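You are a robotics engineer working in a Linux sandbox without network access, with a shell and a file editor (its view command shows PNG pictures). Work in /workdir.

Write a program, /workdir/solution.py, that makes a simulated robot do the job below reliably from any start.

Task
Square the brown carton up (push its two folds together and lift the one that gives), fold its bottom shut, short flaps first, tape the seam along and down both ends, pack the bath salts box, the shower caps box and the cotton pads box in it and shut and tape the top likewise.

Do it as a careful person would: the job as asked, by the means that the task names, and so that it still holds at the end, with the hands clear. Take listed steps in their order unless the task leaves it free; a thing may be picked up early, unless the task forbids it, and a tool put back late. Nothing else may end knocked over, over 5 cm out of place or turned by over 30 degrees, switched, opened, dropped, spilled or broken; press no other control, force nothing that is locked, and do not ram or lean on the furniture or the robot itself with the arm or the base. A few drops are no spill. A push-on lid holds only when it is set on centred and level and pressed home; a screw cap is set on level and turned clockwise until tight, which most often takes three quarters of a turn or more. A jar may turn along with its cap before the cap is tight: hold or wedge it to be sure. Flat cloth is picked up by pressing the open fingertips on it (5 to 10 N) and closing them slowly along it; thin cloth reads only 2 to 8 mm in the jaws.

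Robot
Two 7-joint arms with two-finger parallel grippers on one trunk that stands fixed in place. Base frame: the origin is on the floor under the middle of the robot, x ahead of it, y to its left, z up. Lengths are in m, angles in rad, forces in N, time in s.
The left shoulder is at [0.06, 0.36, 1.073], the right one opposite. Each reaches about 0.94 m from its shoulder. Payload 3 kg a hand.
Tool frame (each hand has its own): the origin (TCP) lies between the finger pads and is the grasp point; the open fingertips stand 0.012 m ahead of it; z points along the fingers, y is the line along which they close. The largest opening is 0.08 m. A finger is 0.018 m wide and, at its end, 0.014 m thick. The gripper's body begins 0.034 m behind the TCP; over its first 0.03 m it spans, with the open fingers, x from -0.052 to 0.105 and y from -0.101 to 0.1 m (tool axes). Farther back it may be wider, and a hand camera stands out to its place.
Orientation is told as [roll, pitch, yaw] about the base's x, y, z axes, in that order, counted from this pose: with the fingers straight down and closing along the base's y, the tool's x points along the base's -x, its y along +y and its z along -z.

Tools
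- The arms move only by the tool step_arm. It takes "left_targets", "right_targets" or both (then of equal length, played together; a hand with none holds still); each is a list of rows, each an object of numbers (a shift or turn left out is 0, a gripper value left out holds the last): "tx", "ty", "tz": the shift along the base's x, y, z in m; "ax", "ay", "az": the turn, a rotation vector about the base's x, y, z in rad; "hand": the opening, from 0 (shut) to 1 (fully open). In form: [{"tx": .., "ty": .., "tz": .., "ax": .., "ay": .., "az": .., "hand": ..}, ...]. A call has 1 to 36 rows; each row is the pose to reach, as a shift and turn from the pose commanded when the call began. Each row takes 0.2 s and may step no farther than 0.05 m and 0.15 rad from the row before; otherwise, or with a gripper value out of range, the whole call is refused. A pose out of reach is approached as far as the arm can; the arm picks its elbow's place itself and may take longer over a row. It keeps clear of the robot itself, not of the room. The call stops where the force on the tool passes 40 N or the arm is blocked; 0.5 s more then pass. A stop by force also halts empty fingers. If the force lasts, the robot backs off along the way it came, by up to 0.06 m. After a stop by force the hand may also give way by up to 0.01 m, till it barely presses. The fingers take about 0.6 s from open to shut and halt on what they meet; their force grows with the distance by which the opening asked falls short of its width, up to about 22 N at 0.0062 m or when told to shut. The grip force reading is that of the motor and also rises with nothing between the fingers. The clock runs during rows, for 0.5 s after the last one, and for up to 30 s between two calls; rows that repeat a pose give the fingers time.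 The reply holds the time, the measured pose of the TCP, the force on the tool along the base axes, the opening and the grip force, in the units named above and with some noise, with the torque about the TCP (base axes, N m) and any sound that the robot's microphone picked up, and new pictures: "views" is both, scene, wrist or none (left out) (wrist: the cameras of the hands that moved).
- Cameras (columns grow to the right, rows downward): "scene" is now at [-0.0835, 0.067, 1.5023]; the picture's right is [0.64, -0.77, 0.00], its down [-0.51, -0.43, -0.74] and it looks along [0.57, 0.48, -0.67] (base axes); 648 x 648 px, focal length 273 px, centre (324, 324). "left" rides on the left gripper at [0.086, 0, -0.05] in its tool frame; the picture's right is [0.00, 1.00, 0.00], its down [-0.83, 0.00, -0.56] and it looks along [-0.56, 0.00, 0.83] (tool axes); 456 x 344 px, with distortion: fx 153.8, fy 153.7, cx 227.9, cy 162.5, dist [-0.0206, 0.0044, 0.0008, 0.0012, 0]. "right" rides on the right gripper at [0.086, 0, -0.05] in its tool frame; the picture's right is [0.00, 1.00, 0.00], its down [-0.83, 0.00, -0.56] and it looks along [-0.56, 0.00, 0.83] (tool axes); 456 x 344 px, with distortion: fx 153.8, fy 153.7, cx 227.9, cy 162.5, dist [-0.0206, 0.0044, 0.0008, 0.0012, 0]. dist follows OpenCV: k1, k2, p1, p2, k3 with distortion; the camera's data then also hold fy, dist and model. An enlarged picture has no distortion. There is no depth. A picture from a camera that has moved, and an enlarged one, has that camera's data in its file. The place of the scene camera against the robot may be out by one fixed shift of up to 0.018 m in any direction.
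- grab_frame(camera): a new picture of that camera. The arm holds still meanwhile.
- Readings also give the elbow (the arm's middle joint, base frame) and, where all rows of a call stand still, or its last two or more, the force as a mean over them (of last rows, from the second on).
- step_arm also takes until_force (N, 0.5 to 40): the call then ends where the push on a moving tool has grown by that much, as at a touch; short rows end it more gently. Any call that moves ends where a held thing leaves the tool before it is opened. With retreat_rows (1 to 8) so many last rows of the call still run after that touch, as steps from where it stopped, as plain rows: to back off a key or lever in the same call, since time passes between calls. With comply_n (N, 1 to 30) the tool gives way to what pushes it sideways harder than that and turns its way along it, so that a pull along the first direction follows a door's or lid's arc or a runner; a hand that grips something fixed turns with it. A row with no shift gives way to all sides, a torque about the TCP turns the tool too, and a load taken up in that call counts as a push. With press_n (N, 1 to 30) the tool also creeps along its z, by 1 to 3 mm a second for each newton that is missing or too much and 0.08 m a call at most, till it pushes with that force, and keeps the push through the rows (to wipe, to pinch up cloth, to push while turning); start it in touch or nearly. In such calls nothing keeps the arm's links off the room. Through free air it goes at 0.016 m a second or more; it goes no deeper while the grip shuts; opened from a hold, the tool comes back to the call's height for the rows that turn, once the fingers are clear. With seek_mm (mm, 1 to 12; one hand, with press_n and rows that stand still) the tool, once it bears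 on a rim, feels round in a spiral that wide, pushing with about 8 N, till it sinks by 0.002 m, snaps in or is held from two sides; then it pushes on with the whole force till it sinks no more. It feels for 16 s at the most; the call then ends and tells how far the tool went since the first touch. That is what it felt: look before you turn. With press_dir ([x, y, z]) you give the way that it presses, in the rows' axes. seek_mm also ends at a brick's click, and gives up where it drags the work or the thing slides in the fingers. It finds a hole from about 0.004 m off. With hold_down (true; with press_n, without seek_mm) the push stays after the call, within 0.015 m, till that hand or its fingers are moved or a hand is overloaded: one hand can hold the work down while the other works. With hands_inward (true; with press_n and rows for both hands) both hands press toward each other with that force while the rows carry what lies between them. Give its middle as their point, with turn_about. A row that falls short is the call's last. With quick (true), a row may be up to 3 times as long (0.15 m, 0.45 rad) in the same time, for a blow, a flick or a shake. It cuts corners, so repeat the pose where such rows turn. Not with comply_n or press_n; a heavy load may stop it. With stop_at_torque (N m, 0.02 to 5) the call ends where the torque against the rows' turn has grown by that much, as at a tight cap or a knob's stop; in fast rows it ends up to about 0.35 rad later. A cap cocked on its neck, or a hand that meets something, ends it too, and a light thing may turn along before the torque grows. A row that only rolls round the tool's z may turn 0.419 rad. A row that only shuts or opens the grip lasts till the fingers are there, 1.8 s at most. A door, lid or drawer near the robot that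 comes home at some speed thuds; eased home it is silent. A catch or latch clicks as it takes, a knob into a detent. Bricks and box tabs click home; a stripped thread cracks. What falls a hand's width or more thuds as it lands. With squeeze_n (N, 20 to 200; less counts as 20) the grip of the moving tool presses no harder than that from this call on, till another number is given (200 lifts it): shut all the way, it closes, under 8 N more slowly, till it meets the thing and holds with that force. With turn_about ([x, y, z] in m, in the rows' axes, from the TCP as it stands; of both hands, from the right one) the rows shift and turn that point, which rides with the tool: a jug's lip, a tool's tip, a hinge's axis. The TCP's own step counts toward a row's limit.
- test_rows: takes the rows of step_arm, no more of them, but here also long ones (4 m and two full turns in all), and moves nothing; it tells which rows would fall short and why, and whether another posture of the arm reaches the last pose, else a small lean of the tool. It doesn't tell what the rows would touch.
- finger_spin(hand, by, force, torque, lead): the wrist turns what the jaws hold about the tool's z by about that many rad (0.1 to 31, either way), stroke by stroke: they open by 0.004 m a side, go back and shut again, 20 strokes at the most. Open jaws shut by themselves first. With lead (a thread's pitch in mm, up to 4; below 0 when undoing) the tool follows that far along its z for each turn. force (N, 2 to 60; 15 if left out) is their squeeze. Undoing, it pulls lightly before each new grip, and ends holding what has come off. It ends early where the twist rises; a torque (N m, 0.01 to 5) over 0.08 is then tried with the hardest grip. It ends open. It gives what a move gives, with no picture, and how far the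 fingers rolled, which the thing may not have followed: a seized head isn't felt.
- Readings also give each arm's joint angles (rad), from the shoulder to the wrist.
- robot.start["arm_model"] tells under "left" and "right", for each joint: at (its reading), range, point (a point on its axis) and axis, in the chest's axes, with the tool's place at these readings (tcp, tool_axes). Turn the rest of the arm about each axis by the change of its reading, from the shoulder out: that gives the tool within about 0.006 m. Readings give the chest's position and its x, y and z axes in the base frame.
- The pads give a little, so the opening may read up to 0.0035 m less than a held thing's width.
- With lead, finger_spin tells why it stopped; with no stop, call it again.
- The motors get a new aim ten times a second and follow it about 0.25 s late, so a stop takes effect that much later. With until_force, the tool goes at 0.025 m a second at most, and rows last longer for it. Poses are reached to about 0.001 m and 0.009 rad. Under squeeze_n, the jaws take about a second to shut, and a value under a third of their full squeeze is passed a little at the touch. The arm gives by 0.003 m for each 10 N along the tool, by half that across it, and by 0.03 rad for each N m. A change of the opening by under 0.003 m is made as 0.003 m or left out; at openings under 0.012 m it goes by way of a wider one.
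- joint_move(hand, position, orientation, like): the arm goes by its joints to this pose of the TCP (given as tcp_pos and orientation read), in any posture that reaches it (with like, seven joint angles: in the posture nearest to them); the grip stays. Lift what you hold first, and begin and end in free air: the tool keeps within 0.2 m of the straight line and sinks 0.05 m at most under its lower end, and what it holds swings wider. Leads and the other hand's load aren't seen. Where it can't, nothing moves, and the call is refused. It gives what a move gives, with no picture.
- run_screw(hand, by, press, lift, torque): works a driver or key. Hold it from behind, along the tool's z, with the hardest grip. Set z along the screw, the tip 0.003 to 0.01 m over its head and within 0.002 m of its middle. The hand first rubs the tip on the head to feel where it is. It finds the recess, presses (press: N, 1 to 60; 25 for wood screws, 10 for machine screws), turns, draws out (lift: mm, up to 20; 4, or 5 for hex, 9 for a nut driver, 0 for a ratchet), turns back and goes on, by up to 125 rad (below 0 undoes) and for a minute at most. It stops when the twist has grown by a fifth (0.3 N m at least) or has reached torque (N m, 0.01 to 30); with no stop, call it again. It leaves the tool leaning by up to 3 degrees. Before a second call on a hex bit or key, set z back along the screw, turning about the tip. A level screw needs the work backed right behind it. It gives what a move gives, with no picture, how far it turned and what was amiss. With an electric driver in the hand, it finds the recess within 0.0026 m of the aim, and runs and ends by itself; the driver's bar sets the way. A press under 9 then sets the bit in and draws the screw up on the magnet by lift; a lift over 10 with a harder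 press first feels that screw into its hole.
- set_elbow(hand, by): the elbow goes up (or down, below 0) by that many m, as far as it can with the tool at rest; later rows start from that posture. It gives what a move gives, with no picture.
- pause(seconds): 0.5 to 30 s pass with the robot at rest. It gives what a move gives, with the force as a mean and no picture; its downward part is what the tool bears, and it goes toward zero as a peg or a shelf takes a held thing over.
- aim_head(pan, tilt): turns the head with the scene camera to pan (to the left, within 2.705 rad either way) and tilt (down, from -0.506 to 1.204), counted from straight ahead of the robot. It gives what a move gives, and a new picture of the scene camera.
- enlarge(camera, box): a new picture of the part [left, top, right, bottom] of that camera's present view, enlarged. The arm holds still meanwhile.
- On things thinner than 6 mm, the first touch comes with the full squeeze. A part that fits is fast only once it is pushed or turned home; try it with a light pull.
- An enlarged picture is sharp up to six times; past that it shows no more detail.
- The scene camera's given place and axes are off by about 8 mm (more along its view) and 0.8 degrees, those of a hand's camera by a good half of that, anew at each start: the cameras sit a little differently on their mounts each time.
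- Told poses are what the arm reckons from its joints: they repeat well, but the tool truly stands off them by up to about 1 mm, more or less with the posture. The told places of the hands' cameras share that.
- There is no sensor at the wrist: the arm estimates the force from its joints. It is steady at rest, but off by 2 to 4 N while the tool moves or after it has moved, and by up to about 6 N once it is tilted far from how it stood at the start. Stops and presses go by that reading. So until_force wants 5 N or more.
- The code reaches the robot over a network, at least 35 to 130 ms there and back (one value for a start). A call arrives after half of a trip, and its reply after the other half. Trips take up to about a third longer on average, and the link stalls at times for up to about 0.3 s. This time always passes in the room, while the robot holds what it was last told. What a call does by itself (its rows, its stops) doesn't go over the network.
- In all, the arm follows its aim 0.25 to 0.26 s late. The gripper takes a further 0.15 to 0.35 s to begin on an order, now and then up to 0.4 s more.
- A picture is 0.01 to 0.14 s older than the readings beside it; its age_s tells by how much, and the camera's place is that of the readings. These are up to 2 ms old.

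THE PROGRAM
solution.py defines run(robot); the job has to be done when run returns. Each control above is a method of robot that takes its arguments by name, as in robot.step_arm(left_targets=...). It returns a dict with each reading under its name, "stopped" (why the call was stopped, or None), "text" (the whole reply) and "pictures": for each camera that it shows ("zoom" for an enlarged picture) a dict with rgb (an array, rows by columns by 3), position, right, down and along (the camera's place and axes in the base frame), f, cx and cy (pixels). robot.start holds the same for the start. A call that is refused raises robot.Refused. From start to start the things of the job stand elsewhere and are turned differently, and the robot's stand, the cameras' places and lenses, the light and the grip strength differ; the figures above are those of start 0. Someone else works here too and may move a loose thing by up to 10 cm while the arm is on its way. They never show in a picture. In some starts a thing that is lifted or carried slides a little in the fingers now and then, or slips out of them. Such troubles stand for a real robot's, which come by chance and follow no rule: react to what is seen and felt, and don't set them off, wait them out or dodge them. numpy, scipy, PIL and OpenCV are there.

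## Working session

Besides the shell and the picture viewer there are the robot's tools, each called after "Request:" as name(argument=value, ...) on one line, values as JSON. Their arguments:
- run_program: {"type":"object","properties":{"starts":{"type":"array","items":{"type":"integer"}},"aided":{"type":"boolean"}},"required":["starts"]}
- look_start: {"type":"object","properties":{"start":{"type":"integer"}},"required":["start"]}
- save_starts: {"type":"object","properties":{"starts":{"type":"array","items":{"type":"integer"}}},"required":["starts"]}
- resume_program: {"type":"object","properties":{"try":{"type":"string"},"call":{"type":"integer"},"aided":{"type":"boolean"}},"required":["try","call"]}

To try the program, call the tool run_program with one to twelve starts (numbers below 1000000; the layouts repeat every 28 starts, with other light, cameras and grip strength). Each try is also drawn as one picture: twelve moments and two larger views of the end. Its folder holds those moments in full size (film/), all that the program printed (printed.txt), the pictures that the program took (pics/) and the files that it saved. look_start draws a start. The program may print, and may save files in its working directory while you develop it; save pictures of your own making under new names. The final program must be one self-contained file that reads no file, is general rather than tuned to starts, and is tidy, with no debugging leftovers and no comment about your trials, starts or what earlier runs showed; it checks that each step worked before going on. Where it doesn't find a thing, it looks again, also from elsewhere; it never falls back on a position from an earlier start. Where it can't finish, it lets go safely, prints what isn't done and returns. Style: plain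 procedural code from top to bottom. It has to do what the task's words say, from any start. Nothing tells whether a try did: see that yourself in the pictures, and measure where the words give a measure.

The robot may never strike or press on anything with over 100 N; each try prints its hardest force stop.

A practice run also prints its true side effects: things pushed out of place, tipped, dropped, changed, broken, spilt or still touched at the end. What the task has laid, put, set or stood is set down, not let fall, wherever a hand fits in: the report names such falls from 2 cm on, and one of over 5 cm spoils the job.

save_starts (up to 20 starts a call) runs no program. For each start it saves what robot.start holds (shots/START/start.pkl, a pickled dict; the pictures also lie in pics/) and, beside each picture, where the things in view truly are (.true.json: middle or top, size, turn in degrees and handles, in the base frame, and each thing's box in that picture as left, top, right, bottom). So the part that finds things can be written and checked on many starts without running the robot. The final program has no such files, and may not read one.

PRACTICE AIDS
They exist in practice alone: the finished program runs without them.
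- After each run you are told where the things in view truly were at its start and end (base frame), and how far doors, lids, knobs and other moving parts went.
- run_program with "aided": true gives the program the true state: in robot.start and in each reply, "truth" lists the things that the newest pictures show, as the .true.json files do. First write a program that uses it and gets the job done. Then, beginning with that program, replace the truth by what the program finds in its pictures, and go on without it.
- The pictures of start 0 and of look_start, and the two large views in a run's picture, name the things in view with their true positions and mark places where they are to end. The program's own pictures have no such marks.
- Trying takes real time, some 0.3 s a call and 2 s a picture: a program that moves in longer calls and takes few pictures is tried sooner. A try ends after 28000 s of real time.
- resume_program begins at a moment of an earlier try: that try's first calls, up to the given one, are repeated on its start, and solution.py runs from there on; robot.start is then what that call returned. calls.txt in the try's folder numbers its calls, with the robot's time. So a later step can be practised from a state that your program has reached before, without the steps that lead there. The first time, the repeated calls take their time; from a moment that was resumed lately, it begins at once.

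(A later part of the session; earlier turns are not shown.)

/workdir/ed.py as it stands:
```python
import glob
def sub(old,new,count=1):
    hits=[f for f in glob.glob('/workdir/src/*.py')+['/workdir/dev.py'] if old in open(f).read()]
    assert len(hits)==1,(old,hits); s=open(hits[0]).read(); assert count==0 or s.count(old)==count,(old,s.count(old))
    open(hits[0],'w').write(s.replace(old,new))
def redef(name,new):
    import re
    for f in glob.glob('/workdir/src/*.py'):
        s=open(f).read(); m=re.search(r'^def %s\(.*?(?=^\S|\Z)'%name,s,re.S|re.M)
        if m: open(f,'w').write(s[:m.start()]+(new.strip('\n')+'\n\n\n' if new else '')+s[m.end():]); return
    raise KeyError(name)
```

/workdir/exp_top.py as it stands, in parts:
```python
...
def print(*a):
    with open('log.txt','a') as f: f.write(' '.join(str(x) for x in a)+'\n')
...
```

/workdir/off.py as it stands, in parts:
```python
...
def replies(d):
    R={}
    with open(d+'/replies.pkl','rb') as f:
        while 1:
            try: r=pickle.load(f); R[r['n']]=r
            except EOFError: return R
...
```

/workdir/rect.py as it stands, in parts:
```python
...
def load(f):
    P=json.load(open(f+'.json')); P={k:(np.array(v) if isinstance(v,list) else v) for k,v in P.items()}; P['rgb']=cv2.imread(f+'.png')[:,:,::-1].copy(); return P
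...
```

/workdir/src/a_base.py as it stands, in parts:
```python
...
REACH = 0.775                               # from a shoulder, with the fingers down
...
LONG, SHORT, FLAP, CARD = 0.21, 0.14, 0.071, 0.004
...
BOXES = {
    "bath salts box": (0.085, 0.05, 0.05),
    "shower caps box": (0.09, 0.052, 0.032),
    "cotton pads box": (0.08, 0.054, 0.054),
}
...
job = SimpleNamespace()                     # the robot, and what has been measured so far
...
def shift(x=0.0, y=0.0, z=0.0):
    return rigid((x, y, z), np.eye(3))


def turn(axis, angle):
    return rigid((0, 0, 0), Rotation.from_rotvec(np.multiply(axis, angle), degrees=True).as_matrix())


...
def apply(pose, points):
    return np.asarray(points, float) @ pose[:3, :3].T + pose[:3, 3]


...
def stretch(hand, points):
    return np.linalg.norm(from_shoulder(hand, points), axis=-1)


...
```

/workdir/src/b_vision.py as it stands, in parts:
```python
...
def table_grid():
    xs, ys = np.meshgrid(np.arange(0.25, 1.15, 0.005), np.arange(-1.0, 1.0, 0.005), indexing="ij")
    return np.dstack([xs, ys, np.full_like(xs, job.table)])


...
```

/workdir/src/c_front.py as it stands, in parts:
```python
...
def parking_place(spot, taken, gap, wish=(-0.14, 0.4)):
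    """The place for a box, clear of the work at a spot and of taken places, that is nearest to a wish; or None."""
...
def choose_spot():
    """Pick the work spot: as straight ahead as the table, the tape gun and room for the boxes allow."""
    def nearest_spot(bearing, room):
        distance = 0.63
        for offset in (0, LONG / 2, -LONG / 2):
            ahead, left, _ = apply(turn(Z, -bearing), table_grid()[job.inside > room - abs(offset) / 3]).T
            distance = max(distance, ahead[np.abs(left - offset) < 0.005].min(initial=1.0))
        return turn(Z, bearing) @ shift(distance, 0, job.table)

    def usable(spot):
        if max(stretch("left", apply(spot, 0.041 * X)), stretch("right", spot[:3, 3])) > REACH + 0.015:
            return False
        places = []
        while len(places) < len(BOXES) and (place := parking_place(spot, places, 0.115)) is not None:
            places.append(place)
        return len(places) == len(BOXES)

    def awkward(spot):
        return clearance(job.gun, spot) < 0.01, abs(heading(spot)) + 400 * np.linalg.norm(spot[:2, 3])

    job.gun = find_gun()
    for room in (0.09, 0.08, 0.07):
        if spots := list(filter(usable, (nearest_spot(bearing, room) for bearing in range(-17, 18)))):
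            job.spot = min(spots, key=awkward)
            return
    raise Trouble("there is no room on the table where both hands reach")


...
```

```bash
cd /workdir && cat src/d_carton.py src/f_pack.py src/z_run.py
```

```text
# ---------------------------------------------------------------- setting the carton up

def at_fixed_fold(angle, push):
    """The left hand on the table against the fold that stays down; it leans away as the wall rises."""
    lean = np.interp(angle, (30, 84), (0, 35))
    height = 0.0025 + 2 * FINGER * sin(lean)
    wall = max(0.0, height - CARD - CARD * cos(angle)) * cos(angle) / sin(angle) - CARD * sin(angle)
    return job.carton @ tips(wall + push - LONG / 2, 0, height, 0, lean) @ shift(FINGER)


def at_rising_fold(angle, push, press=0.0):
    """The open right hand with one fingertip's edge in the fold that gives and the other on the top panel."""
    fold = shift(LONG / 2 + SHORT * cos(angle) - push, 0, CARD + SHORT * sin(angle) - press)
    return job.carton @ fold @ turn(Y, np.interp(angle, (20, 60), (9, 3))) @ tips(-JAWS / 2, 0, 0, 90)


def open_blank(flat):
    """Push the two folds together, lift the one that gives and fold it well past square."""
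    def hands(angle, push, press=0.0):
        return at_fixed_fold(angle, push), at_rising_fold(angle, push, press)

    def squeeze():
        return (force("right") - force("left")) @ job.carton[:3, 0] / 2

    move_both([[raised(pose, height) for pose in hands(flat, -0.012)] for height in (0.15, 0.06)], jaws=1)
    set_jaws("left", 0.4)
    if move_both([hands(flat, -0.012)], step=0.005, until_force=8):
        return False
    take_bearings(SIDE)
    move_both([hands(flat, -0.012), hands(flat, 0.014)], step=0.004)
    if squeeze() < 12:
        return False
    lifting = [hands(*stage) for stage in ((flat, 0.014), (7, 0.013), (12, 0.011), (20, 0.007), (30, 0.004), (40, 0.003))]
    move_both(lifting, step=0.006)
    if squeeze() > 14:                      # it has risen as one stiff board
        move_both([*lifting[::-1], hands(flat, -0.012)], step=0.008)
        return False
    move_both([hands(angle, 0.003, press) for angle, press in ((50, 0.001), (60, 0.002), (72, 0.003), (84, 0.011))],
              step=0.008)
    # From here on the right hand presses the carton on the table, and the left makes way for the wall.
    move(at_fixed_fold(84, -0.015), at_rising_fold(96, 0.001, 0.011), step=0.008)
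    move([raised(at_fixed_fold(84, -out), up) for out, up in ((0.025, 0.05), (0.07, 0.1), (0.2, 0.2))])
    move(right=[at_rising_fold(angle, 0, press) for angle, press in np.linspace((103, 0.008), (131, 0.002), 5)], step=0.008)
    call("pause", seconds=10)
    move(right=[at_rising_fold(angle, 0, -lift) for angle, lift in ((115, 0.002), (100, 0.006), (80, 0.03))], step=0.015)
    return True


def square_up():
    """Open the carton so far that it springs back to square."""
    for flat in (2.1, 1.7, 2.6, 2.1):
        opened = open_blank(flat)
        stand_aside()
        if not opened:
            centre_blank()
            continue
        job.carton, (job.opened,) = find_tube(job.carton, 85)
        if abs(job.opened - 90) < 12:
            return
    raise Trouble("the carton does not stay square")


def clamp(middle, half, roll, droop=0):
    """Both hands pointing at each other, their fingertips `half` to either side of a pose."""
    return [middle @ shift(y=side * half) @ turn(Y, roll) @ tips(0, 0, 0, 90 * side, droop - 90) for side in (1, -1)]


def stand_up():
    """Take the carton between both hands and tip it onto its open top flaps."""
    above_middle, half = 0.042, LONG / 2 - 0.003
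    height = SHORT / 2 + CARD + above_middle
    start = job.carton @ level(height * cos(job.opened), 0, height, 90)
    end = job.spot @ shift(above_middle, 0, BLANK[1] / 2)
    move_both([clamp(raised(start, 0.12), 0.2, -90), clamp(raised(start, 0.06), 0.135, -90)], jaws=0.35)
    move_both([clamp(start, 0.125, -90)], step=0.02)
    move_both([clamp(start, half, -90)], step=0.006)
    way = []
    for angle in range(0, 91, 15):
        middle = between(start, end, angle / 90)
        middle[2, 3] = job.table + 0.015 + height * cos(angle) + BLANK[1] / 2 * sin(angle)
        way.append(clamp(middle, half, angle - 90))
    move_both(way, step=0.02, swing=0.1)
    move_both([clamp(end, half, 0)], step=0.005, until_force=8)
    move_both([clamp(end, 0.125, 0), clamp(raised(end, 0.04), 0.2, 0)], step=0.02)
    stand_aside()
    job.carton = find_carton(crosswise(), "bottom")[0]


# ---------------------------------------------------------------- folding flaps

def turning_hand():
    return nearer_hand(job.spot[:3, 3])


def crosswise():
    """The carton's pose with one end toward each hand."""
    return job.spot @ turn(Z, -90 * SIDE[turning_hand()])


def lengthwise():
    """The carton's pose with its seam running away, turned so that the taping arm reaches both ends."""
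    def awkward(yaw):
        far, near = stretch("right", apply(job.spot @ turn(Z, yaw), [(0.16, -0.21, 0), (-0.29, -0.21, 0)]))
        return max(0, far - 0.765) + max(0, 0.29 - near), abs(yaw)

    return job.spot @ turn(Z, min(range(-25, 26), key=awkward))


def swivel(end, goal):
    """Take an upright long flap and slide the carton round by it."""
    hand = turning_hand()
    grasp = tips(0, -SIDE[hand] * (SHORT + CARD) / 2, RIM[end] + 0.043)
    move_one(hand, [raised(job.carton @ grasp, height) for height in (0.1, 0.04)], jaws=0.6)
    if move_one(hand, job.carton @ grasp, step=0.005, until_force=8):
        raise Trouble("the long flap does not stand upright")
    set_jaws(hand, 0, squeeze_n=200)
    if opening(hand) < CARD / 2:
        raise Trouble("the long flap is not between the fingers")
    move_one(hand, [between(job.carton, goal, part) @ grasp for part in np.linspace(0, 1, 7)], swing=0.1)
    set_jaws(hand, 0.5)
    move_one(hand, raised(goal @ grasp, 0.08))
    stand_aside([hand])


def fold_short_flaps(end):
    """Fold both short flaps in at once, past flat, and hold them until their creases have set."""
    if abs(wrap(heading(job.carton) - heading(crosswise()))) > 20:
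        swivel(end, crosswise())
        job.carton = find_carton(crosswise(), end)[0]
    side = SIDE[turning_hand()]
    hinges = job.carton @ level(0, 0, RIM[end] - CARD, 90 * side)

    def hands(out, left, right):
        return hinges @ tips(0, out, left), hinges @ tips(0, -out, right)

    move_both([hands(0.22, 0.1, 0.1), hands(0.18, 0.05, 0.05)], jaws=1)
    way = [hands(out, z, z) for out, z in ((0.15, 0.05), (0.125, 0.045), (0.122, 0.02), (0.122, 0.002))]
    if end == "bottom":
        way += [hands(0.122, -0.036, -0.036), hands(0.128, -0.04, -0.04)]
    else:
        way += [hands(0.122, *(-0.016, -0.006)[::side])]    # the boxes leave less room
    move_both(way, step=0.01)
    call("pause", seconds=10)
    move_both([way[-2], hands(0.122, 0.1, 0.1)], step=0.02)
    stand_aside()
    job.carton, short, _ = find_carton(job.carton, end, short=70)
    return min(short) > 30


def at_long_flap(end, hand, angle, lean, radius=None):
    """A hand with its fingertips on the outside of its long flap, which leans inward by an angle."""
    side = SIDE[hand]
    radius = radius or np.interp(angle, (30, 80), (0.045, 0.034))
    gap = CARD / 2 + FINGER * abs(cos(angle + lean))
    out = (SHORT + CARD) / 2 - radius * sin(angle) + gap * cos(angle)
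    return job.carton @ tips(0, side * out, RIM[end] + radius * cos(angle) + gap * sin(angle), -90 * side, lean)


def outward(hand, pose, out, up):
    return shift(*job.carton[:3, 1] * SIDE[hand] * out) @ raised(pose, up)


def reach_long_flaps(end, hands, angle, lean):
    ready = {hand: at_long_flap(end, hand, angle, lean) for hand in hands}
    move(**{hand: [outward(hand, pose, 0.05, 0.07), pose] for hand, pose in ready.items()}, jaws=1)


def push_long_flaps(end, hands, leans):
    """Push long flaps down flat. Tells whether they went there without jamming on the short ones."""
    def ways(angles):
        return {hand: [at_long_flap(end, hand, angle, np.interp(angle, (0, 55), leans)) for angle in angles]
                for hand in hands}

    if move(**ways(range(8, 53, 11)), step=0.005, until_force=25):
        return False
    move(**ways(range(63, 97, 11)), step=0.006)
    return True


def fold_long_flaps(end):
    """Fold the long flaps over the short ones. At the top these spring up, so a hand holds them down."""
    swivel(end, lengthwise())
    job.carton = find_carton(lengthwise(), end, short=70)[0]
    if end == "bottom":
        reach_long_flaps(end, SIDE, -20, 15)
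        flat = push_long_flaps(end, SIDE, (15, 30))
    else:
        over, on = (job.carton @ tips(x, 0.035, RIM[end] + z, -90) for x, z in ((0.006, 0.051), (-0.002, -0.012)))
        reach_long_flaps(end, ["right"], -25, 20)
        move([raised(over, 0.07), over], jaws=1)
        move(on, step=0.01)
        flat = push_long_flaps(end, ["right"], (20, 45))
        move(raised(on, 0.11))
        reach_long_flaps(end, ["left"], -25, 20)
        flat = flat and push_long_flaps(end, ["left"], (20, 45))
    if flat:
        call("pause", seconds=6)
    move(**{hand: outward(hand, job.aim[hand], 0.06, 0.1) for hand in SIDE}, step=0.02)
    stand_aside()
    job.carton, _, long = find_carton(job.carton, end, short=80, long=50 if flat else 10)
    return flat and min(long) > 25


def shut(end):
    for _ in range(3):
        if fold_short_flaps(end) and fold_long_flaps(end):
            return
    raise Trouble("the flaps do not stay folded")


# ---------------------------------------------------------------- packing

def turn_over():
    """Take the carton by its long walls, roll it end over end and set it down on its bottom."""
    half, droop = SHORT / 2 - 0.003, 12
    start, aloft, end = raised(job.carton, 0.102), raised(lengthwise(), 0.16), raised(lengthwise(), 0.066)
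    move_both([clamp(raised(start, 0.12), 0.16, -180, -droop), clamp(raised(start, 0.03), 0.095, -180, -droop)], jaws=1)
    move_both([clamp(start, 0.09, -180, -droop), clamp(start, half, -180, -droop)], step=0.006)
    move_both([clamp(aloft, half, roll, droop * cos(roll)) for roll in range(-180, 1, 15)], step=0.015)
    move_both([clamp(raised(end, 0.03), half, 0, droop)], step=0.015)
    move_both([clamp(end, half, 0, droop)], step=0.004, until_force=8)
    move_both([clamp(raised(end, 0.005), 0.09, 0, droop), clamp(raised(end, 0.14), 0.14, 0, droop)], step=0.02)
    stand_aside()
    job.carton = find_carton(lengthwise(), "top")[0]


def spread_long_flaps():
    """Bend the top's long flaps outward, where the hand can press them down as it reaches in."""
    def hands(out, z):
        return [job.carton @ tips(0, side * out, RIM["top"] + z, -90 * side, 25) for side in (1, -1)]

    move_both([hands(0.09, 0.13), hands(0.06, 0.1)], jaws=1)
    move_both([hands(0.046, 0.075), hands(0.046, 0.055)], step=0.02)
    move_both([hands(0.072 + 0.055 * sin(angle) - 0.01 * cos(angle), 0.055 * cos(angle) + 0.006 * sin(angle))
               for angle in range(0, 91, 10)], step=0.012)
    call("pause", seconds=1)
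    move_both([hands(0.13, 0.1)], step=0.02)
    stand_aside()


def raise_long_flaps():
    """Bend the top's spread long flaps back up."""
    def hands(angle):
        return [at_long_flap("top", hand, angle, np.clip(8 - angle, 15, 55), 0.047) for hand in SIDE]

    for _ in range(4):
        job.carton, _, long = find_carton(job.carton, "top", long=-45)
        if min(long) > -15:
            return
        lowest = max(-90, min(long) - 17)
        ready = [outward(hand, pose, 0.06, 0.04) for hand, pose in zip(SIDE, hands(lowest))]
        move_both([[raised(pose, 0.04) for pose in ready], ready, hands(lowest)], jaws=1)
        move_both([hands(angle) for angle in np.linspace(lowest, 14, 7)], step=0.012)
        move_both([hands(-35)], step=0.02)
        stand_aside()
    raise Trouble("the long flaps do not stand up again")


def place_inside(name, end, height):
    """Where in the carton the left hand's camera sees a box at a height, or None."""
    point, fullness = spot_colour(name, (*BOXES[name][:2], 2 * height), "left")
    place = apply(inverse(end), point)[:2]
    return place if fullness > 0.15 and np.all(np.abs(place) < (LONG / 2, SHORT / 2)) else None


def get_ready_for(name):
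    """See to it that a box lies clear of the carton and that the long flaps are spread."""
    for _ in range(6):
        job.carton, _, long = find_carton(job.carton, "top", long=-25)
        job.boxes[name] = box = find_box(name, job.boxes[name])
        ahead, left, _ = apply(inverse(job.carton), box[:3, 3])
        if left < 0.24 and (place := parking_place(job.carton, others(name), 0.09, (ahead, left))) is not None:
            if left < 0.158:
                raise_long_flaps()
            drag_clear("left", box[:3, 3] + BOXES[name][2] * Z, place)
            job.boxes[name] = None
        elif max(long) > -25:
            spread_long_flaps()
        else:
            return
    raise Trouble(f"the {name} and the carton are not ready for packing")


def put_in(name, yaw, depth, height, place=(0.051, 0)):
    """Set a box into the far (yaw 0) or near (yaw -180) end, and tell where it then lies.

    It is held `depth` down its sides, and the fingertips go down to `height`, as far as the hand fits in.
    """
    offset = 0.01
    for _ in range(8):
        get_ready_for(name)
        end, seen = job.carton @ turn(Z, yaw), None
        beside = job.carton @ tips(0, 0.2, 0.22, yaw / 2)
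        above, inside = (end @ shift(*place) @ tips(-offset, 0, z) for z in (0.22, height))
        with suppress(Slipped):
            if pick_box(name, depth, offset):
                move([raised(job.aim["left"], 0.06), beside, above], step=0.03)
                move(raised(inside, 0.05), step=0.015)
                move(inside, step=0.006)
        if (inverse(job.carton) @ measured("left"))[1, 3] < 0.15:
            set_jaws("left", (BOXES[name][1] + 0.012) / JAWS)
            move([above, above], step=0.02)
            seen = place_inside(name, end, height)
            move(beside)
        stand_aside(["left"])
        if seen is not None:
            del job.boxes[name]
            return seen
    raise Trouble(f"the {name} cannot be put in")


def pack():
    first = put_in("bath salts box", 0, 0.011, 0.056)
    put_in("shower caps box", 0, 0.016, 0.076, np.clip(first + (0.01, 0), (0.02, -0.018), (0.051, 0.018)))
    put_in("cotton pads box", -180, 0.014, 0.056)
    raise_long_flaps()


STEPS = [
    ("calibrate the scene camera", calibrate_camera),
    ("feel the table", feel_table),
    ("choose a work spot", choose_spot),
    ("move the boxes aside", make_room),
    ("bring the tape gun within reach", fetch_gun),
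    ("slide the flat carton to the spot", centre_blank),
    ("square the carton up", square_up),
    ("stand it bottom up", stand_up),
    ("fold the bottom shut", shut, "bottom"),
    ("tape the bottom", tape, "bottom"),
    ("turn the carton over", turn_over),
    ("pack the three boxes", pack),
    ("fold the top shut", shut, "top"),
    ("tape the top", tape, "top"),
    ("leave the tape gun where it was", return_gun),
]


def begin(robot):
    vars(job).clear()
    job.robot, job.reading, job.heard = robot, robot.start, ""
    job.aim = {hand: measured(hand) for hand in SIDE}
    job.camera_error, job.overview, job.table_tint = np.zeros(6), {}, {}
    job.table = 0.74                        # a common table height, good until it has been felt
    job.gun_home = None


def let_go():
    """Lower what the hands still carry until it stands, open them and take them clear."""
    take_bearings(SIDE)
    clamping = all(abs(job.aim[hand][2, 2]) < 0.3 for hand in SIDE)
    gripping = [hand for hand in SIDE if job.reading[hand + "_finger_force"] > 10 and opening(hand) > 0.015]
    if loaded := list(SIDE) if clamping else gripping:
        height = min(job.aim[hand][2, 3] for hand in loaded) - job.table - (0.06 if clamping else 0.025)
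        with suppress(Trouble):
            move(**{hand: raised(job.aim[hand], -height) for hand in loaded}, step=0.005, until_force=8)
    with suppress(Trouble):
        move_both([[job.aim[hand] for hand in SIDE]], jaws=1)
        move_both([[job.aim[hand] @ shift(z=-0.05) for hand in SIDE]], step=0.02)
    with suppress(Trouble):
        clear_view()


def run(robot):
    begin(robot)
    for number, (_, step, *arguments) in enumerate(STEPS):
        try:
            step(*arguments)
        except Trouble as trouble:
            let_go()
            print(f"Given up: {trouble}. Not done: {'; '.join(rest[0] for rest in STEPS[number:])}.")
            return
    print("The carton is packed, and taped at the bottom and the top.")
```

```bash
cd /workdir && cat src/e_tape.py; cat mk.sh rep.sh tr.sh off.py
```

```text
# ---------------------------------------------------------------- taping

WALL = LONG / 2 + CARD + ROLLER_RADIUS      # the roller's axis when it touches an end wall


def take_handle(hand, grasp):
    """One go at the tape gun's handle, at a pose in the gun's frame. Tells whether the jaws hold it."""
    move_one(hand, shift(-0.03, 0.06 * SIDE[hand], 0.14) @ job.gun @ grasp, jaws=0.6)
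    before, job.gun = job.gun, find_gun(job.gun)
    return np.linalg.norm(apply(job.gun, HANDLE) - apply(before, HANDLE)) < 0.004 and grip_handle(hand, grasp)


def grip_handle(hand, grasp):
    behind = job.gun @ shift(-0.008) @ grasp
    move_one(hand, [raised(behind, 0.1), raised(behind, 0.05)], step=0.025)
    if not move_one(hand, behind, step=0.005, until_force=8):
        set_jaws(hand, 0.4)
        move_one(hand, job.gun @ shift(0.002) @ grasp, step=0.003)
        set_jaws(hand, 0.255, squeeze_n=20)
        set_jaws(hand, 0, squeeze_n=200)
        if 0.018 < opening(hand) < 0.03:
            job.gun_home = job.gun if job.gun_home is None else job.gun_home
            return True
        set_jaws(hand, 0.6)
    move_one(hand, raised(job.aim[hand], 0.1), step=0.02)
    return False


def release_handle(hand):
    set_jaws(hand, 0.6)
    move_one(hand, [raised(job.aim[hand], up) @ shift(0.006) for up in (0, 0.1)], step=0.02)


def slide_gun(goal):
    """Slide the tape gun to a pose by the end of its handle, with the hand that gets it farthest."""
    for _ in range(6):
        job.gun = find_gun(job.gun)
        if close_to(job.gun, goal, 0.018):
            return
        way = np.array([between(job.gun, goal, part) for part in np.linspace(0, 1, 11)])
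        tails = (way @ GUN_TAIL)[:, :3, 3]
        reached = {hand: np.cumprod(stretch(hand, tails) < FAR_REACH - 0.035).sum() for hand in ("right", "left")}
        hand = max(reached, key=reached.get)
        if reached[hand] < 2:
            break
        farthest = max(tails[:reached[hand]], key=lambda tail: stretch(hand, tail))
        axis = np.cross(away(hand, farthest), Z) @ (job.gun @ GUN_TAIL)[:3, :3]
        grasp = GUN_TAIL @ turn(axis, np.interp(stretch(hand, farthest), (REACH, FAR_REACH), (0, 36)))
        if take_handle(hand, grasp):
            move_one(hand, way[:reached[hand]] @ grasp, step=0.012, swing=0.06)
            job.gun = job.aim[hand] @ inverse(grasp)
            release_handle(hand)
        stand_aside([hand])
    raise Trouble("the tape gun does not slide to its place")


def fetch_gun():
    """See to it that the tape gun lies within the right hand's reach and as clear of the work as can be."""
    def flaw(gun, margin):
        beyond = stretch("right", (gun @ GUN_GRASP)[:3, 3]) - REACH
        return 10 * max(0, beyond + margin / 2) + max(0, margin - clearance(gun, job.spot))

    job.gun = find_gun(job.gun)
    if flaw(job.gun, 0) > 0:
        on_right = apply(inverse(job.spot), table_grid())[..., 1] < 0
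        places = [level(x, y, job.table + GUN_HEIGHT, heading(like)) @ shift(*-ROLL)
                  for x, y, _ in table_grid()[on_right & (job.inside > 0.04)][::3] for like in (job.gun, job.spot)]
        best = min(places, key=lambda gun: (flaw(gun, 0.02), np.linalg.norm(gun - job.gun)))
        if flaw(best, 0.02) < flaw(job.gun, 0):
            slide_gun(best)


def lay_out_gun(clearing, place):
    """Lift the tape gun by the end of its handle, let it hang, and lay it out from a clearing to a place, hub up."""
    def hanging(angle, length=0.284):
        end = level(*clearing, heading(job.spot)) @ shift(0.07 - length * cos(angle), 0, length * sin(angle))
        return end @ turn(Y, -angle / 2) @ DOWN

    grasp = GUN_TAIL @ turn(Y, 180 * (job.gun[2, 2] < 0))
    yaw = wrap(heading(job.gun @ grasp @ DOWN) - 45) + 45        # the way round that the wrist can turn
    lifted, halfway = (tips(*job.gun[:2, 3], job.table + 0.3, angle) for angle in (yaw, yaw / 2))
    move(right=[halfway, lifted], jaws=0.6)
    with suppress(Slipped):
        if grip_handle("right", grasp):
            move(right=lifted, step=0.015, squeeze_n=20)
    with suppress(Slipped):
        move(right=[halfway, hanging(75, 0.32)], step=0.02, swing=0.1)
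        if 0.018 < opening("right") < 0.03:
            move(right=[*map(hanging, range(75, 15, -9)), raised(place @ GUN_TAIL, 0.015)], step=0.012, swing=0.06)
            move(right=place @ GUN_TAIL, step=0.004, until_force=10)
            release_handle("right")
    job.gun = place
    stand_aside(["right"])


def recover_gun(place):
    """See that the tape gun lies at a place; if it has slipped out of the hand on the way, bring it there."""
    free = table_grid()[job.inside > 0.05]
    clearing = free[np.hypot(stretch("right", free) - 0.59, apply(inverse(job.spot), free)[:, 1] + 0.4).argmin()]
    for _ in range(6):
        job.gun = find_gun(job.gun)
        if close_to(job.gun, place, 0.018):
            return
        roll, tail = apply(job.gun, [ROLL, GUN_TAIL[:3, 3]])
        wrong_way = job.gun[2, 2] < 0 or abs(heading(job.gun)) > 100
        cramped = np.linalg.norm([roll, tail] - job.carton[:3, 3], axis=1).min() < 0.24
        if (cramped or wrong_way and stretch("right", tail) > REACH) and np.linalg.norm(roll - clearing) > 0.06:
            drag_clear("right", roll + (GUN_HEIGHT - 0.004) * Z, clearing)
            job.gun = shift(*(clearing - roll)[:2]) @ job.gun
        elif wrong_way:
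            lay_out_gun(clearing, place)
        else:
            slide_gun(place)
    raise Trouble("the tape gun cannot be brought back")


def return_gun():
    slide_gun(job.gun_home)


def pick_gun():
    """Grasp the handle with a finger against the roll, which keeps the gun from twisting in the jaws."""
    for _ in range(4):
        fetch_gun()
        if take_handle("right", GUN_GRASP):
            job.held = inverse(GUN_GRASP)
            return
    raise Trouble("the tape gun cannot be grasped")


def put_gun_down(end):
    """Take both hands off the carton and lay the tape gun where it was taken."""
    if job.aim["left"][2, 3] < job.table + 0.25:
        move(outward("left", job.aim["left"], 0.05, 0.07), step=0.02)
    stand_aside(["left"])
    if opening("right") < 0.018:
        return
    follow_slide()
    beside = outward("right", gun_pose(end, -0.05, 0.09, 20), 0.22, 0)
    lift = apply(beside @ job.held, ROLLER)[2] - apply(job.aim["right"] @ job.held, ROLLER)[2]
    down = job.gun @ inverse(job.held)
    way = [raised(job.aim["right"], max(0.0, lift - 0.03)), beside, gun_level(), raised(down, 0.07), raised(down, 0.025)]
    move(right=way, step=0.02, swing=0.06)
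    move(right=down, step=0.004, until_force=10)
    release_handle("right")


def gun_level():
    """The right hand beside the carton with the tape gun level: here it has room to turn it upright."""
    return job.carton @ tips(0, -0.34, 0.11)


def gun_pose(end, x, z, slant):
    """The right hand with the roller over the seam's line; the handle slants back from upright."""
    roller = job.carton @ shift(x, 0, RIM[end] + CARD / 2 + z)
    return roller @ turn(X, 90) @ turn(Z, slant - 90) @ shift(*-ROLLER) @ inverse(job.held)


def roll_to(end, *points, step=0.005):
    """Lead the roller through (x, z, slant) points. Tells what was heard on the way."""
    way = []
    for point in points:
        count = 1 + int(abs(point[2] - job.roller[2]) / 3)
        way += [gun_pose(end, *one) for one in np.linspace(job.roller, point, count + 1)[1:]]
        job.roller = point
    job.heard = ""
    move(right=way, step=step, swing=0.06)
    return job.heard


def tape_wall(end, side, heights, slant, pushes):
    """Press the roller on an end wall, harder until the tape is heard to pull. Tells at how many heights it was."""
    taken = 0
    for z in heights:
        pulled = False
        while not pulled:
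            pulled = "rip" in roll_to(end, (side * (WALL - pushes[0]), z, slant), step=0.003)
            if pulled or len(pushes) == 1:
                break
            pushes = pushes[1:]
        taken += pulled
    return taken


def lay_strip(end):
    """Run one strip up the far wall, along the seam and down the near wall and cut it. Tells whether it took."""
    def upright(x, out):
        return outward("right", gun_pose(end, x, 0.1 - RIM[end], 0), out, 0)

    job.roller = (WALL + 0.018, -0.04, 0)
    move(right=raised(job.aim["right"], 0.03), step=0.005)
    move(right=[raised(job.aim["right"], 0.03), gun_level(), upright(0.02, 0.22)], step=0.02, swing=0.06)
    lift_elbow("right")
    find_held_gun()
    move(right=[upright(job.roller[0], 0.125), gun_pose(end, *job.roller)], step=0.02, swing=0.06)
    holding = job.carton @ tips(-0.07, 0, RIM[end] - 0.008)
    move([raised(holding, 0.13), raised(holding, 0.07)], jaws=1)
    move(raised(holding, 0.015), step=0.008)
    move(holding, step=0.003)

    roll_to(end, (WALL + 0.008, -0.04, 0))
    if follow_slide():
        return False
    far = tape_wall(end, 1, (-0.04, -0.012), 0, (0.008, 0.012, 0.016, 0.02))
    over, on = ROLLER_RADIUS + 0.008, ROLLER_RADIUS - 0.003
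    roll_to(end, (WALL + 0.002, -0.006, 0), (WALL, over, 0), (0.102, over, 0), step=0.008)
    if "rip" not in roll_to(end, (0.102, on, 0), (0.075, on, 0), step=0.004) and not far:
        return False
    move(raised(holding, 0.06), step=0.015)
    move(outward("left", holding, 0.2, 0.06))
    roll_to(end, (-0.04, on, 10))
    holding = shift(*0.04 * job.carton[:3, 0]) @ at_long_flap(end, "left", 90, 45, 0.025)
    move([outward("left", holding, 0.1, 0.07), raised(holding, 0.02)], jaws=0.6)
    move(raised(holding, -0.006), step=0.005)
    roll_to(end, (-0.104, on, 10))
    roll_to(end, (-0.112, over, 15), (-WALL - 0.008, over, 50), (-WALL - 0.008, -0.014, 85), step=0.012)
    near = tape_wall(end, -1, (-0.014, -0.04), 85, (0.003, 0.005, 0.007, 0.01))

    heard = roll_to(end, (-WALL - 0.001, -0.04, 85), (-WALL - 0.001, -0.04, 33), step=0.012)
    if "snap" not in heard:
        heard += roll_to(end, (-WALL, -0.04, 25))
    heard += roll_to(end, (-WALL - 0.025, -0.03, 33), (-WALL - 0.025, 0.06, 33), step=0.015)
    return far == near == 2 and "snap" in heard


def centre_carton(end, long):
    """Find the folded carton. If it has been knocked off its place, slide it back between both hands."""
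    for _ in range(3):
        job.carton = find_carton(job.carton, end, short=90, long=long)[0]
        if close_to(job.carton, lengthwise(), 0.035):
            return
        start, goal = (raised(pose, RIM[end] - 0.03) for pose in (job.carton, lengthwise()))
        move_both([clamp(raised(start, 0.12), 0.14, 0, 45), clamp(start, 0.105, 0, 45)], jaws=1, step=0.03)
        move_both([clamp(between(start, goal, part), SHORT / 2 + 0.006, 0, 45) for part in np.linspace(0, 1, 6)], step=0.008)
        move_both([clamp(goal, 0.105, 0, 45), clamp(raised(goal, 0.12), 0.14, 0, 45)], step=0.02)
        stand_aside()
        job.carton = lengthwise()
    raise Trouble("the carton does not stay in its place")


def tape(end):
    """Tape a seam, with a further strip if one is not heard and seen to be whole."""
    for _ in range(4):
        whole = False
        pick_gun()
        with suppress(Trouble):
            whole = lay_strip(end)
        with suppress(Slipped):
            put_gun_down(end)
        stand_aside()
        job.carton = find_carton(job.carton, end, short=90, long=90)[0]
        recover_gun(job.gun)
        centre_carton(end, 90 if whole else 60)
        if whole and seam_is_taped(end):
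            return
    raise Trouble("the tape does not hold")


#!/bin/bash
# mk.sh final | mk.sh LAST [FIRST trydir]
cd /workdir; cat src/*.py > solution.py
[ "$1" = final ] && exit
python3 - "$@" <<'P'
import sys,pickle
a=sys.argv[1:]; st=''
if len(a)>1:
    b=open(f'runs/{a[2]}/state{a[1]}.pkl','rb').read(); st=__import__('zlib').compress(b).hex(); print('resume',a[2],'call',pickle.loads(b)['n'])
open('solution.py','a').write(open('dev.py').read()+f'FIRST,LAST={a[1] if st else 0},{a[0]}\nSTATE="{st}"\n')
P
#!/bin/bash
# rep.sh NNN : short report of a run
for d in runs/$1_*; do echo "## $d $(grep -h '^spot' $d/log.txt | cut -d' ' -f2,3) rips $(grep -o rip $d/log.txt | wc -l)"; grep -E "^   \[" $d/log.txt | grep -vE "\] (heard: (rip|snap)(, (rip|snap))*|touch)$" | cut -c1-190 | head -6; grep -E "END|FAIL" $d/log.txt | sed -E 's/ \(the readings.*measured one//; s/\[-?[0-9.]+, -?[0-9.]+, .*//' | cut -c1-260; done
#!/bin/bash
# tr.sh trydir pattern
grep -E "${2:-.}" runs/$1/trace.txt | sed -E 's/ o[0-9.]*\/[0-9-]*//g; s/ b:0,0,0,0 t:0,.,0,0//; s/^([0-9]+ .{6})[a-z_]*/\1/'
# offline helpers: tries(), zoom(dir,n), replies(dir), state(dir)
import glob,json,pickle,os,sys,numpy as np,cv2
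exec(''.join(open(f).read() for f in sorted(glob.glob('/workdir/src/*.py'))))
def replies(d):
    R={}
    with open(d+'/replies.pkl','rb') as f:
        while 1:
            try: r=pickle.load(f); R[r['n']]=r
            except EOFError: return R
def state(d):
    f=max(glob.glob(d+'/state*.pkl'),key=lambda s:int(s.split('state')[1][:-4])); vars(job).clear(); vars(job).update(pickle.load(open(f,'rb')))
def zoom(d,n):
    ns=[int(l.split()[0]) for l in open(d+'/calls.txt') if l.split()[-1]=='enlarge']
    f=sorted(glob.glob(d+'/pics/*_zoom.png'))[ns.index(n)]; j=json.load(open(f[:-3]+'json'))
    p={k:np.array(j[k],float) for k in('position','right','down','along')}; p.update({k:j[k] for k in('f','cx','cy')}); p['rgb']=cv2.imread(f)[...,::-1].copy()
    return corrected(p,job.camera_error)
```

```bash
cd /workdir && ls runs | grep ^075; ./tr.sh 075_start58 '^(22[6-9]|23[0-9]|24[0-9]) ' | cut -c1-260; tail -15 runs/075_start58/log.txt | cut -c1-300; cat dev.py
```

```text
075_start52
075_start56
075_start57
075_start58
075_start59
075_start60
075_start61
075_start62
075_start63
075_start64
075_start65
075_start66
227 spread:1306 L(625,-25,953) f(-1,1,2) R(631,-155,953) f(1,1,1) w91 b:90,94,90,90 t:0,0,0,1
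228 spread:1307 L(626,-39,908) f(-1,1,0) R(631,-141,908) f(0,2,0) w91 b:90,94,90,90 t:0,0,0,1
229 spread:1308 L(622,41,860) f(-1,-2,4) R(635,-220,861) f(-1,3,5) w91 b:90,94,90,90 t:0,0,-88,-88
230 spread:1310 L(622,41,860) f(0,-3,4) R(635,-221,860) f(0,3,5) w91 b:90,94,90,90 t:0,0,-88,-88
231 spread:1311 L(621,45,952) f(0,-1,0) R(636,-225,952) f(-1,1,0) w91 b:90,94,90,90 t:0,0,-46,-46
232 withdr:249 L(548,307,1095) f(0,-2,0) R(442,-446,1095) f(0,0,0) w91 b:90,94,90,90 t:0,0,-46,-46
235 pick_b:741 L(786,197,904) f(-1,0,0) R(442,-446,1096) f(0,1,0) w91 b:90,94,90,90 t:0,0,-46,-46
237 pick_b:745 L(786,198,845) f(-1,-1,-1) R(442,-446,1096) f(0,2,0) w91 b:90,94,90,90 t:0,0,-46,-46
238 pick_b:746 L(786,197,794) f(0,-2,0) R(442,-446,1096) f(-1,2,0) w91 b:90,94,90,90 t:0,0,-46,-46
239 pick_b:752 L(786,197,794) f(0,-2,0) R(442,-446,1096) f(-1,2,0) w91 b:90,94,90,90 t:0,0,-46,-46
240 pick_b:754 L(786,197,794) f(0,-2,0) R(442,-446,1096) f(-1,1,0) w91 b:90,94,90,90 t:0,0,-46,-46
241 withdr:249 L(548,306,1096) f(1,-2,0) R(442,-446,1095) f(0,1,0) w91 b:90,94,90,90 t:0,0,-46,-46
244 drag_c:693 L(802,127,1006) f(1,0,1) R(442,-446,1095) f(0,0,1) w91 b:90,94,90,90 t:0,0,-46,-46
212 CARTON (626,-85) 3 q0.96 [ 0. 91. 90. 86. 94.] err(1,0) -0.9 w91 b:91,96,90,90 t:0,0,1,1
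tape True held (-2,0,5,0,25,0)
== 10 turn the carton over @213 t426
   [219] touch
224 CARTON (629,-90) 3 q0.98 [-2.  3. -3.  1.  3.] err(2,-1) -0.6 w91 b:90,94,90,90 t:0,0,0,1
== 11 pack the three boxes @224 t458
225 CARTON (629,-90) 3 q0.98 [-2.  3.  8.  0.  3.] err(2,-1) -0.6 w91 b:90,94,90,90 t:0,0,0,1
226 bath s (795,196) -7 q0.58 err(0,1) 1.4 z0.5
233 CARTON (628,-89) 3 q0.97 [ -1.   3.  18. -45. -47.] err(2,0) 0.1 w91 b:90,94,90,90 t:0,0,-46,-46
234 bath s (795,196) -6 q0.59 err(0,1) 2.1 z0.5
236 bath s (795,196) -6 q0.58 err(0,1) 2.2 z0.5
242 CARTON (627,-89) 3 q0.97 [ -1.   2.  24. -45. -45.] err(1,0) -0.3 w91 b:90,94,90,90 t:0,0,-46,-46
243 bath s (805,121) -5 q0.62 err(0,2) 2.8 z0.5
   [244] left hand out of reach, approached as far as the arm can: row 16 (row 16: the arm is stretched; short by 0.007 m and 0.035 rad)
FAIL @244 Trouble('a pose is out of reach') [('pack', 1387), ('put_in', 1365), ('get_ready_for', 1349), ('drag_clear', 693), ('move_one', 228), ('move', 213)] w91 b:90,94,90,90 t:0,0,-46,-46 [0.0, 1.19, 0.782, 0.497, -0.353, 1.635, -1.689] [0.098, -0.522, -0.286, 2.503, -0.154, 1.148, 0.056]


# ================= dev tail
import pickle, time, traceback
np.set_printoptions(precision=3,suppress=True,linewidth=200)
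DV=SimpleNamespace(n=0,T={},k=0,qs=[])
def log(*a):
    with open('log.txt','a') as f: f.write(' '.join(str(x) for x in a)+'\n')
def mm(p): return '('+','.join('%d'%round(1000*x) for x in p)+')'
def cstate():
    T=DV.T
    if 'back wall' not in T: return ''
    a=lambda n:'%d'%T[n]['now'] if n in T else '-'
    return 'w%.0f b:%s t:%s'%(T['back wall']['now'],','.join(a(n+' bottom flap') for n in ('left','right','front','back')),','.join(a(n+' top flap') for n in ('left','right','front','back')))
_call=call
def call(control,**kw):
    r=_call(control,**kw); DV.n+=1
    for t in r.get('truth',[]): DV.T[t['name'].replace('brown carton ','')]=t
    known=('time_s','the elbow','left_','right_','chest','head pan','left joints allow','right joints allow','stops so far')
    extra=[l for l in r['text'].split('\n') if l and not l.startswith(known) and 'it has an f' not in l and l!='taken']
    extra=['touch' if 'as much as was asked' in e else e for e in extra]
    if control=='set_elbow': extra=[e for e in extra if 'out of reach' not in e]
    if extra and control!='aim_head': log('   [%d]'%DV.n,' / '.join(e.split('; the commanded pose')[0].replace(' (the readings are from after the stop)','')[:170] for e in extra))
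    if control in('step_arm','pause'):
        import sys; f=sys._getframe(1)
        while f.f_code.co_name in('move','move_both','move_one','set_jaws'): f=f.f_back
        with open('trace.txt','a') as o: o.write('%d %s:%d '%(DV.n,f.f_code.co_name,f.f_lineno)+' '.join('%s%s f%s o%.1f/%.0f'%(h[0].upper(),mm(r[h+'_tcp_pos']),mm(np.array(r[h+'_force'])/1000),r[h+'_opening']*1000,r[h+'_finger_force']) for h in SIDE)+' '+cstate()+'\n')
    with open('replies.pkl','ab') as f: pickle.dump({**{k:v for k,v in job.reading.items() if k!='pictures'},'truth':dict(DV.T),'n':DV.n},f)
    return r
_fit=fit
def fit(picture,signs,shape,guess,spread):
    v,q=_fit(picture,signs,shape,guess,spread); DV.q=q; DV.qs.append(q)
    im=picture['rgb'].copy(); cs=cv2.findContours(silhouette(picture,shape(*v)),cv2.RETR_LIST,cv2.CHAIN_APPROX_NONE)[0]; cv2.drawContours(im,cs,-1,(255,255,0),1)
    cv2.putText(im,'%d q%.2f'%(DV.n,q),(5,30),0,1,(255,255,255),2); cv2.imwrite('fit_%03d.jpg'%DV.n,im[...,::-1])
    return v,q
_find=find
def find(name,*a,**k):
    out=_find(name,*a,**k); p=out[0]; t=DV.T.get({'carton':'brown carton','tape gun':'red tape gun'}.get(name,name)); e=''
    if t:
        c=np.array(t['centre'])+(.07*np.array([cos(t['yaw']),sin(t['yaw']),0]) if name=='carton' else 0)
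        e='err%s %.1f z%.1f'%(mm(p[:2,3]-c[:2]),wrap(heading(p)-t['yaw'],180),1000*(job.table-t['foot_top_z'][0]))+(' tilt%d'%t['tilt'] if t['tilt'] else '')
    log(DV.n,name[:6],mm(p[:2,3]),'%.0f q%.2f'%(heading(p),DV.q),e); return out
_fit_carton=fit_carton
def fit_carton(shape,near,angles,spreads):
    p,v=_fit_carton(shape,near,angles,spreads); T=DV.T; e=''
    if 'back wall' in T and 'back bottom flap' in T and 'brown carton' in T:
        c=np.array(T['brown carton']['centre'])
        if len(v)>1: c=(c+T['back wall']['centre'])/2
        x=T['back bottom flap']['axis']; e='err%s %.1f'%(mm(p[:2,3]-c[:2]),wrap(heading(p)-np.degrees(np.arctan2(x[1],x[0])),180))
    log(DV.n,'CARTON',mm(p[:2,3]),'%.0f q%.2f'%(heading(p),DV.q),v.round(),e,cstate()); return p,v
_sit=seam_is_taped
def seam_is_taped(e):
    r=_sit(e); log('tape',r,'held',mm(np.concatenate(change(inverse(GUN_GRASP),job.held)))); return r
def run(robot):
    if 'left_tcp_pos' not in robot.start: robot.start.update(robot.pause(seconds=.5))
    begin(robot)
    if STATE: s=pickle.loads(__import__('zlib').decompress(bytes.fromhex(STATE))); DV.n=s.pop('n'); vars(job).update(s); job.overview={'scene':{**job.overview,'camera':'scene','rgb':np.zeros((648,648,3),np.uint8)}}; job.table_tint=job.table_tint if isinstance(job.table_tint,dict) else dict.fromkeys(('scene',*SIDE),job.table_tint)
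    try:
        for i,(name,step,*args) in list(enumerate(STEPS))[FIRST:LAST+1]:
            log('== %d %s @%d t%.0f'%(i,name,DV.n,job.reading['time_s'])); step(*args)
            s={k:v for k,v in vars(job).items() if k not in('robot','reading')}; s['n']=DV.n; s['overview']={k:v for k,v in job.overview['scene'].items() if k!='rgb'}
            if 'inside' in s: s['inside']=s['inside'].astype(np.float16)
            pickle.dump(s,open('state%d.pkl'%(i+1),'wb'))
            if step is choose_spot: log('spot',mm(job.spot[:3,3]),'%.0f'%heading(job.spot),'cam',mm(job.camera_error),'tint',*job.table_tint.values())
        log('== END @%d t%.0f'%(DV.n,job.reading['time_s']),cstate())
    except Exception as e:
        log('FAIL @%d'%DV.n,repr(e)[:200],[(f.name,f.lineno) for f in traceback.extract_tb(e.__traceback__)][1:],cstate(),job.reading['left_joint angles'],job.reading['right_joint angles'])
        look_at(np.array([.64,0,.85]),.45)
_sc=spot_colour
def spot_colour(name,size,camera):
    p,f=_sc(name,size,camera)
    if camera!='scene':
        t=DV.T.get(name); log(DV.n,'spot',camera,name[:6],mm(p[:2]),'full %.2f'%f,'err'+mm(p[:2]-t['centre'][:2]) if t else '')
    return p,f
_fh=find_held_gun
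def find_held_gun():
    try: _fh()
    finally: log(DV.n,'HELD',mm(np.concatenate(change(inverse(GUN_GRASP),job.held))),'q',np.round(DV.qs[-1],2))
_gs=follow_slide
def follow_slide():
    r=_gs(); p=job.overview['right']; im=p['rgb'].copy(); e=evidence(p,'tape gun'); cv2.drawContours(im,cv2.findContours(np.uint8(e>0),1,1)[0],-1,(255,255,0),1)
    for q in project(p,apply(measured('right')@job.held,[HANDLE+(x,0,HANDLE_SIZE[2]/2) for x in(-.029,-.022,0)])): cv2.circle(im,tuple(int(v) for v in q),3,(0,255,255),-1)
    cv2.imwrite('slid_%03d.jpg'%DV.n,im[...,::-1])
    if r: log('   [%d] SLID'%DV.n,mm(job.held[:3,3]-inverse(GUN_GRASP)[:3,3]))
    return r
```

```bash
cd /workdir && cat > /tmp/cs.py <<'E'
from off import *
def ns(bearing, room):
    distance = 0.63
    for offset in (0, LONG / 2, -LONG / 2):
        ahead, left, _ = apply(turn(Z, -bearing), table_grid()[job.inside > room - abs(offset) / 3]).T
        distance = max(distance, ahead[np.abs(left - offset) < 0.005].min(initial=1.0))
    return turn(Z, bearing) @ shift(distance, 0, job.table)
for d in ('runs/070_start0','runs/075_start56'):
    vars(job).clear(); vars(job).update(pickle.load(open(d+'/state2.pkl','rb'))); job.inside=np.float32(job.inside)
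    print(d)
    for room in (.09,.08,.07,.06):
        o=[]
        for b in range(11,26,2):
            s=ns(b,room); pl=[]
            while len(pl)<4 and (p:=parking_place(s,pl,.115)) is not None: pl.append(p)
            o.append('%d:%d/%d/%d'%(b,1000*np.linalg.norm(s[:2,3]),1000*stretch('right',s[:3,3]),len(pl)))
        print(room,*o)
E
python3 - < /tmp/cs.py; grep -h "out of reach" runs/075_start58/*.txt | cut -c1-500 | head -3; grep -h '^spot' runs/*_start0/log.txt runs/*_start28/log.txt | cut -c1-30 | sort | uniq -c
```

```text
runs/070_start0
0.09 11:717/813/4 13:699/808/4 15:685/807/4 17:673/806/4 19:662/807/4 21:658/814/4 23:647/814/4 25:641/818/4
0.08 11:703/801/4 13:688/798/4 15:674/797/4 17:662/796/4 19:651/797/4 21:644/801/4 23:640/808/4 25:633/811/4
0.07 11:692/791/4 13:678/790/4 15:665/789/4 17:652/788/4 19:640/787/4 21:633/791/4 23:629/798/4 25:630/808/4
0.06 11:683/783/4 13:667/780/4 15:654/779/4 17:641/778/4 19:630/779/4 21:630/788/4 23:629/798/4 25:630/808/4
runs/075_start56
0.09 11:722/817/4 13:705/813/4 15:690/811/4 17:678/811/4 19:667/811/4 21:660/815/4 23:653/820/4 25:650/827/4
0.08 11:708/805/4 13:694/804/4 15:679/801/4 17:669/803/4 19:656/801/4 21:649/805/4 23:642/810/4 25:639/817/4
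0.07 11:697/796/4 13:679/791/4 15:666/790/4 17:654/790/4 19:645/792/4 21:637/795/4 23:631/800/4 25:630/808/4
0.06 11:687/787/4 13:673/785/4 15:659/783/4 17:646/782/4 19:635/783/4 21:631/790/4 23:629/798/4 25:630/808/4
   [244] left hand out of reach, approached as far as the arm can: row 16 (row 16: the arm is stretched; short by 0.007 m and 0.035 rad)
FAIL @244 Trouble('a pose is out of reach') [('pack', 1387), ('put_in', 1365), ('get_ready_for', 1349), ('drag_clear', 693), ('move_one', 228), ('move', 213)] w91 b:90,94,90,90 t:0,0,-46,-46 [0.0, 1.19, 0.782, 0.497, -0.353, 1.635, -1.689] [0.098, -0.522, -0.286, 2.503, -0.154, 1.148, 0.056]
      2 spot (624,191,742) 17 cam (-5,
      1 spot (640,0,733) 0 cam (0,-2,-
```

```bash
cd /workdir && python3 - <<'E'
from ed import *
sub("for room in (0.09, 0.08, 0.07):","for room in (0.09, 0.08, 0.07, 0.065, 0.06, 0.05):")
E
cat > /tmp/cs.py <<'E'
from off import *
import re
def ns(bearing, room):
    distance = 0.63
    for offset in (0, LONG / 2, -LONG / 2):
        ahead, left, _ = apply(turn(Z, -bearing), table_grid()[job.inside > room - abs(offset) / 3]).T
        distance = max(distance, ahead[np.abs(left - offset) < 0.005].min(initial=1.0))
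    return turn(Z, bearing) @ shift(distance, 0, job.table)
def usable(spot):
    if max(stretch("left", apply(spot, 0.041 * X)), stretch("right", spot[:3, 3])) > REACH + 0.015: return False
    places = []
    while len(places) < len(BOXES) and (place := parking_place(spot, places, 0.115)) is not None: places.append(place)
    return len(places) == len(BOXES)
L={}
for f in sorted(glob.glob('runs/0[5-7]*_start*/state2.pkl')):
    n=int(re.search(r'start(\d+)',f)[1]); L[n]=f
for n in sorted(L,key=lambda n:(n%28,n)):
    vars(job).clear(); vars(job).update(pickle.load(open(L[n],'rb'))); job.inside=np.float32(job.inside)
    o=[sum(usable(ns(b,room)) for b in range(-17,18,2)) for room in (.09,.07,.05)]
    if o[0]<4: print(n%28,n,o)
print(len(L))
E
time python3 - < /tmp/cs.py; python3 - <<'E'
import pickle
f=open('/workdir/runs/075_start58/replies.pkl','rb')
while 1:
    r=pickle.load(f)
    if r['n']==244: print([l for l in r['text'].split('\n') if 'reach' in l], r['stopped']); break
E
```

```text
0 0 [0, 2, 7]
0 56 [0, 0, 7]
2 2 [3, 3, 3]
2 30 [3, 3, 3]
2 58 [3, 3, 3]
4 32 [1, 1, 1]
4 60 [1, 1, 1]
5 5 [1, 1, 1]
5 33 [1, 1, 1]
5 61 [1, 1, 1]
11 11 [3, 3, 3]
11 39 [3, 3, 3]
15 15 [3, 4, 5]
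15 43 [3, 4, 5]
17 45 [3, 3, 3]
22 22 [0, 2, 2]
22 50 [0, 2, 2]
64
['left hand out of reach, approached as far as the arm can: row 16 (row 16: the arm is stretched; short by 0.007 m and 0.035 rad)'] None
real	0m54.901s
user	0m42.092s
sys	0m12.931s
```

```bash
cd /workdir && cat > /tmp/cs2.py <<'E'
exec(open('/tmp/cs.py').read().split('for n in sorted(L')[0])
for n in sorted(L,key=lambda n:(n%28,n)):
    if n%28 not in (2,4,5,11,17,22): continue
    vars(job).clear(); vars(job).update(pickle.load(open(L[n],'rb'))); job.inside=np.float32(job.inside)
    print(n%28,n,[(lambda l:(min(l),max(l)) if l else None)([b for b in range(-30,31) if usable(ns(b,room))]) for room in (.09,.06)])
E
python3 - < /tmp/cs2.py
```

```text
2 2 [(-14, -8), (-14, -8)]
2 30 [(-14, -8), (-14, -8)]
2 58 [(-14, -8), (-14, -8)]
4 32 [(-14, -12), (-14, -12)]
4 60 [(-14, -12), (-14, -12)]
5 5 [(-14, -13), (-14, -13)]
5 33 [(-14, -13), (-14, -13)]
5 61 [(-14, -13), (-14, -13)]
11 11 [(-14, -8), (-14, -8)]
11 39 [(-14, -8), (-14, -8)]
17 17 [(-14, -7), (-14, -7)]
17 45 [(-14, -7), (-14, -7)]
22 22 [(-10, -10), (-14, -10)]
22 50 [(-10, -10), (-14, -10)]
```

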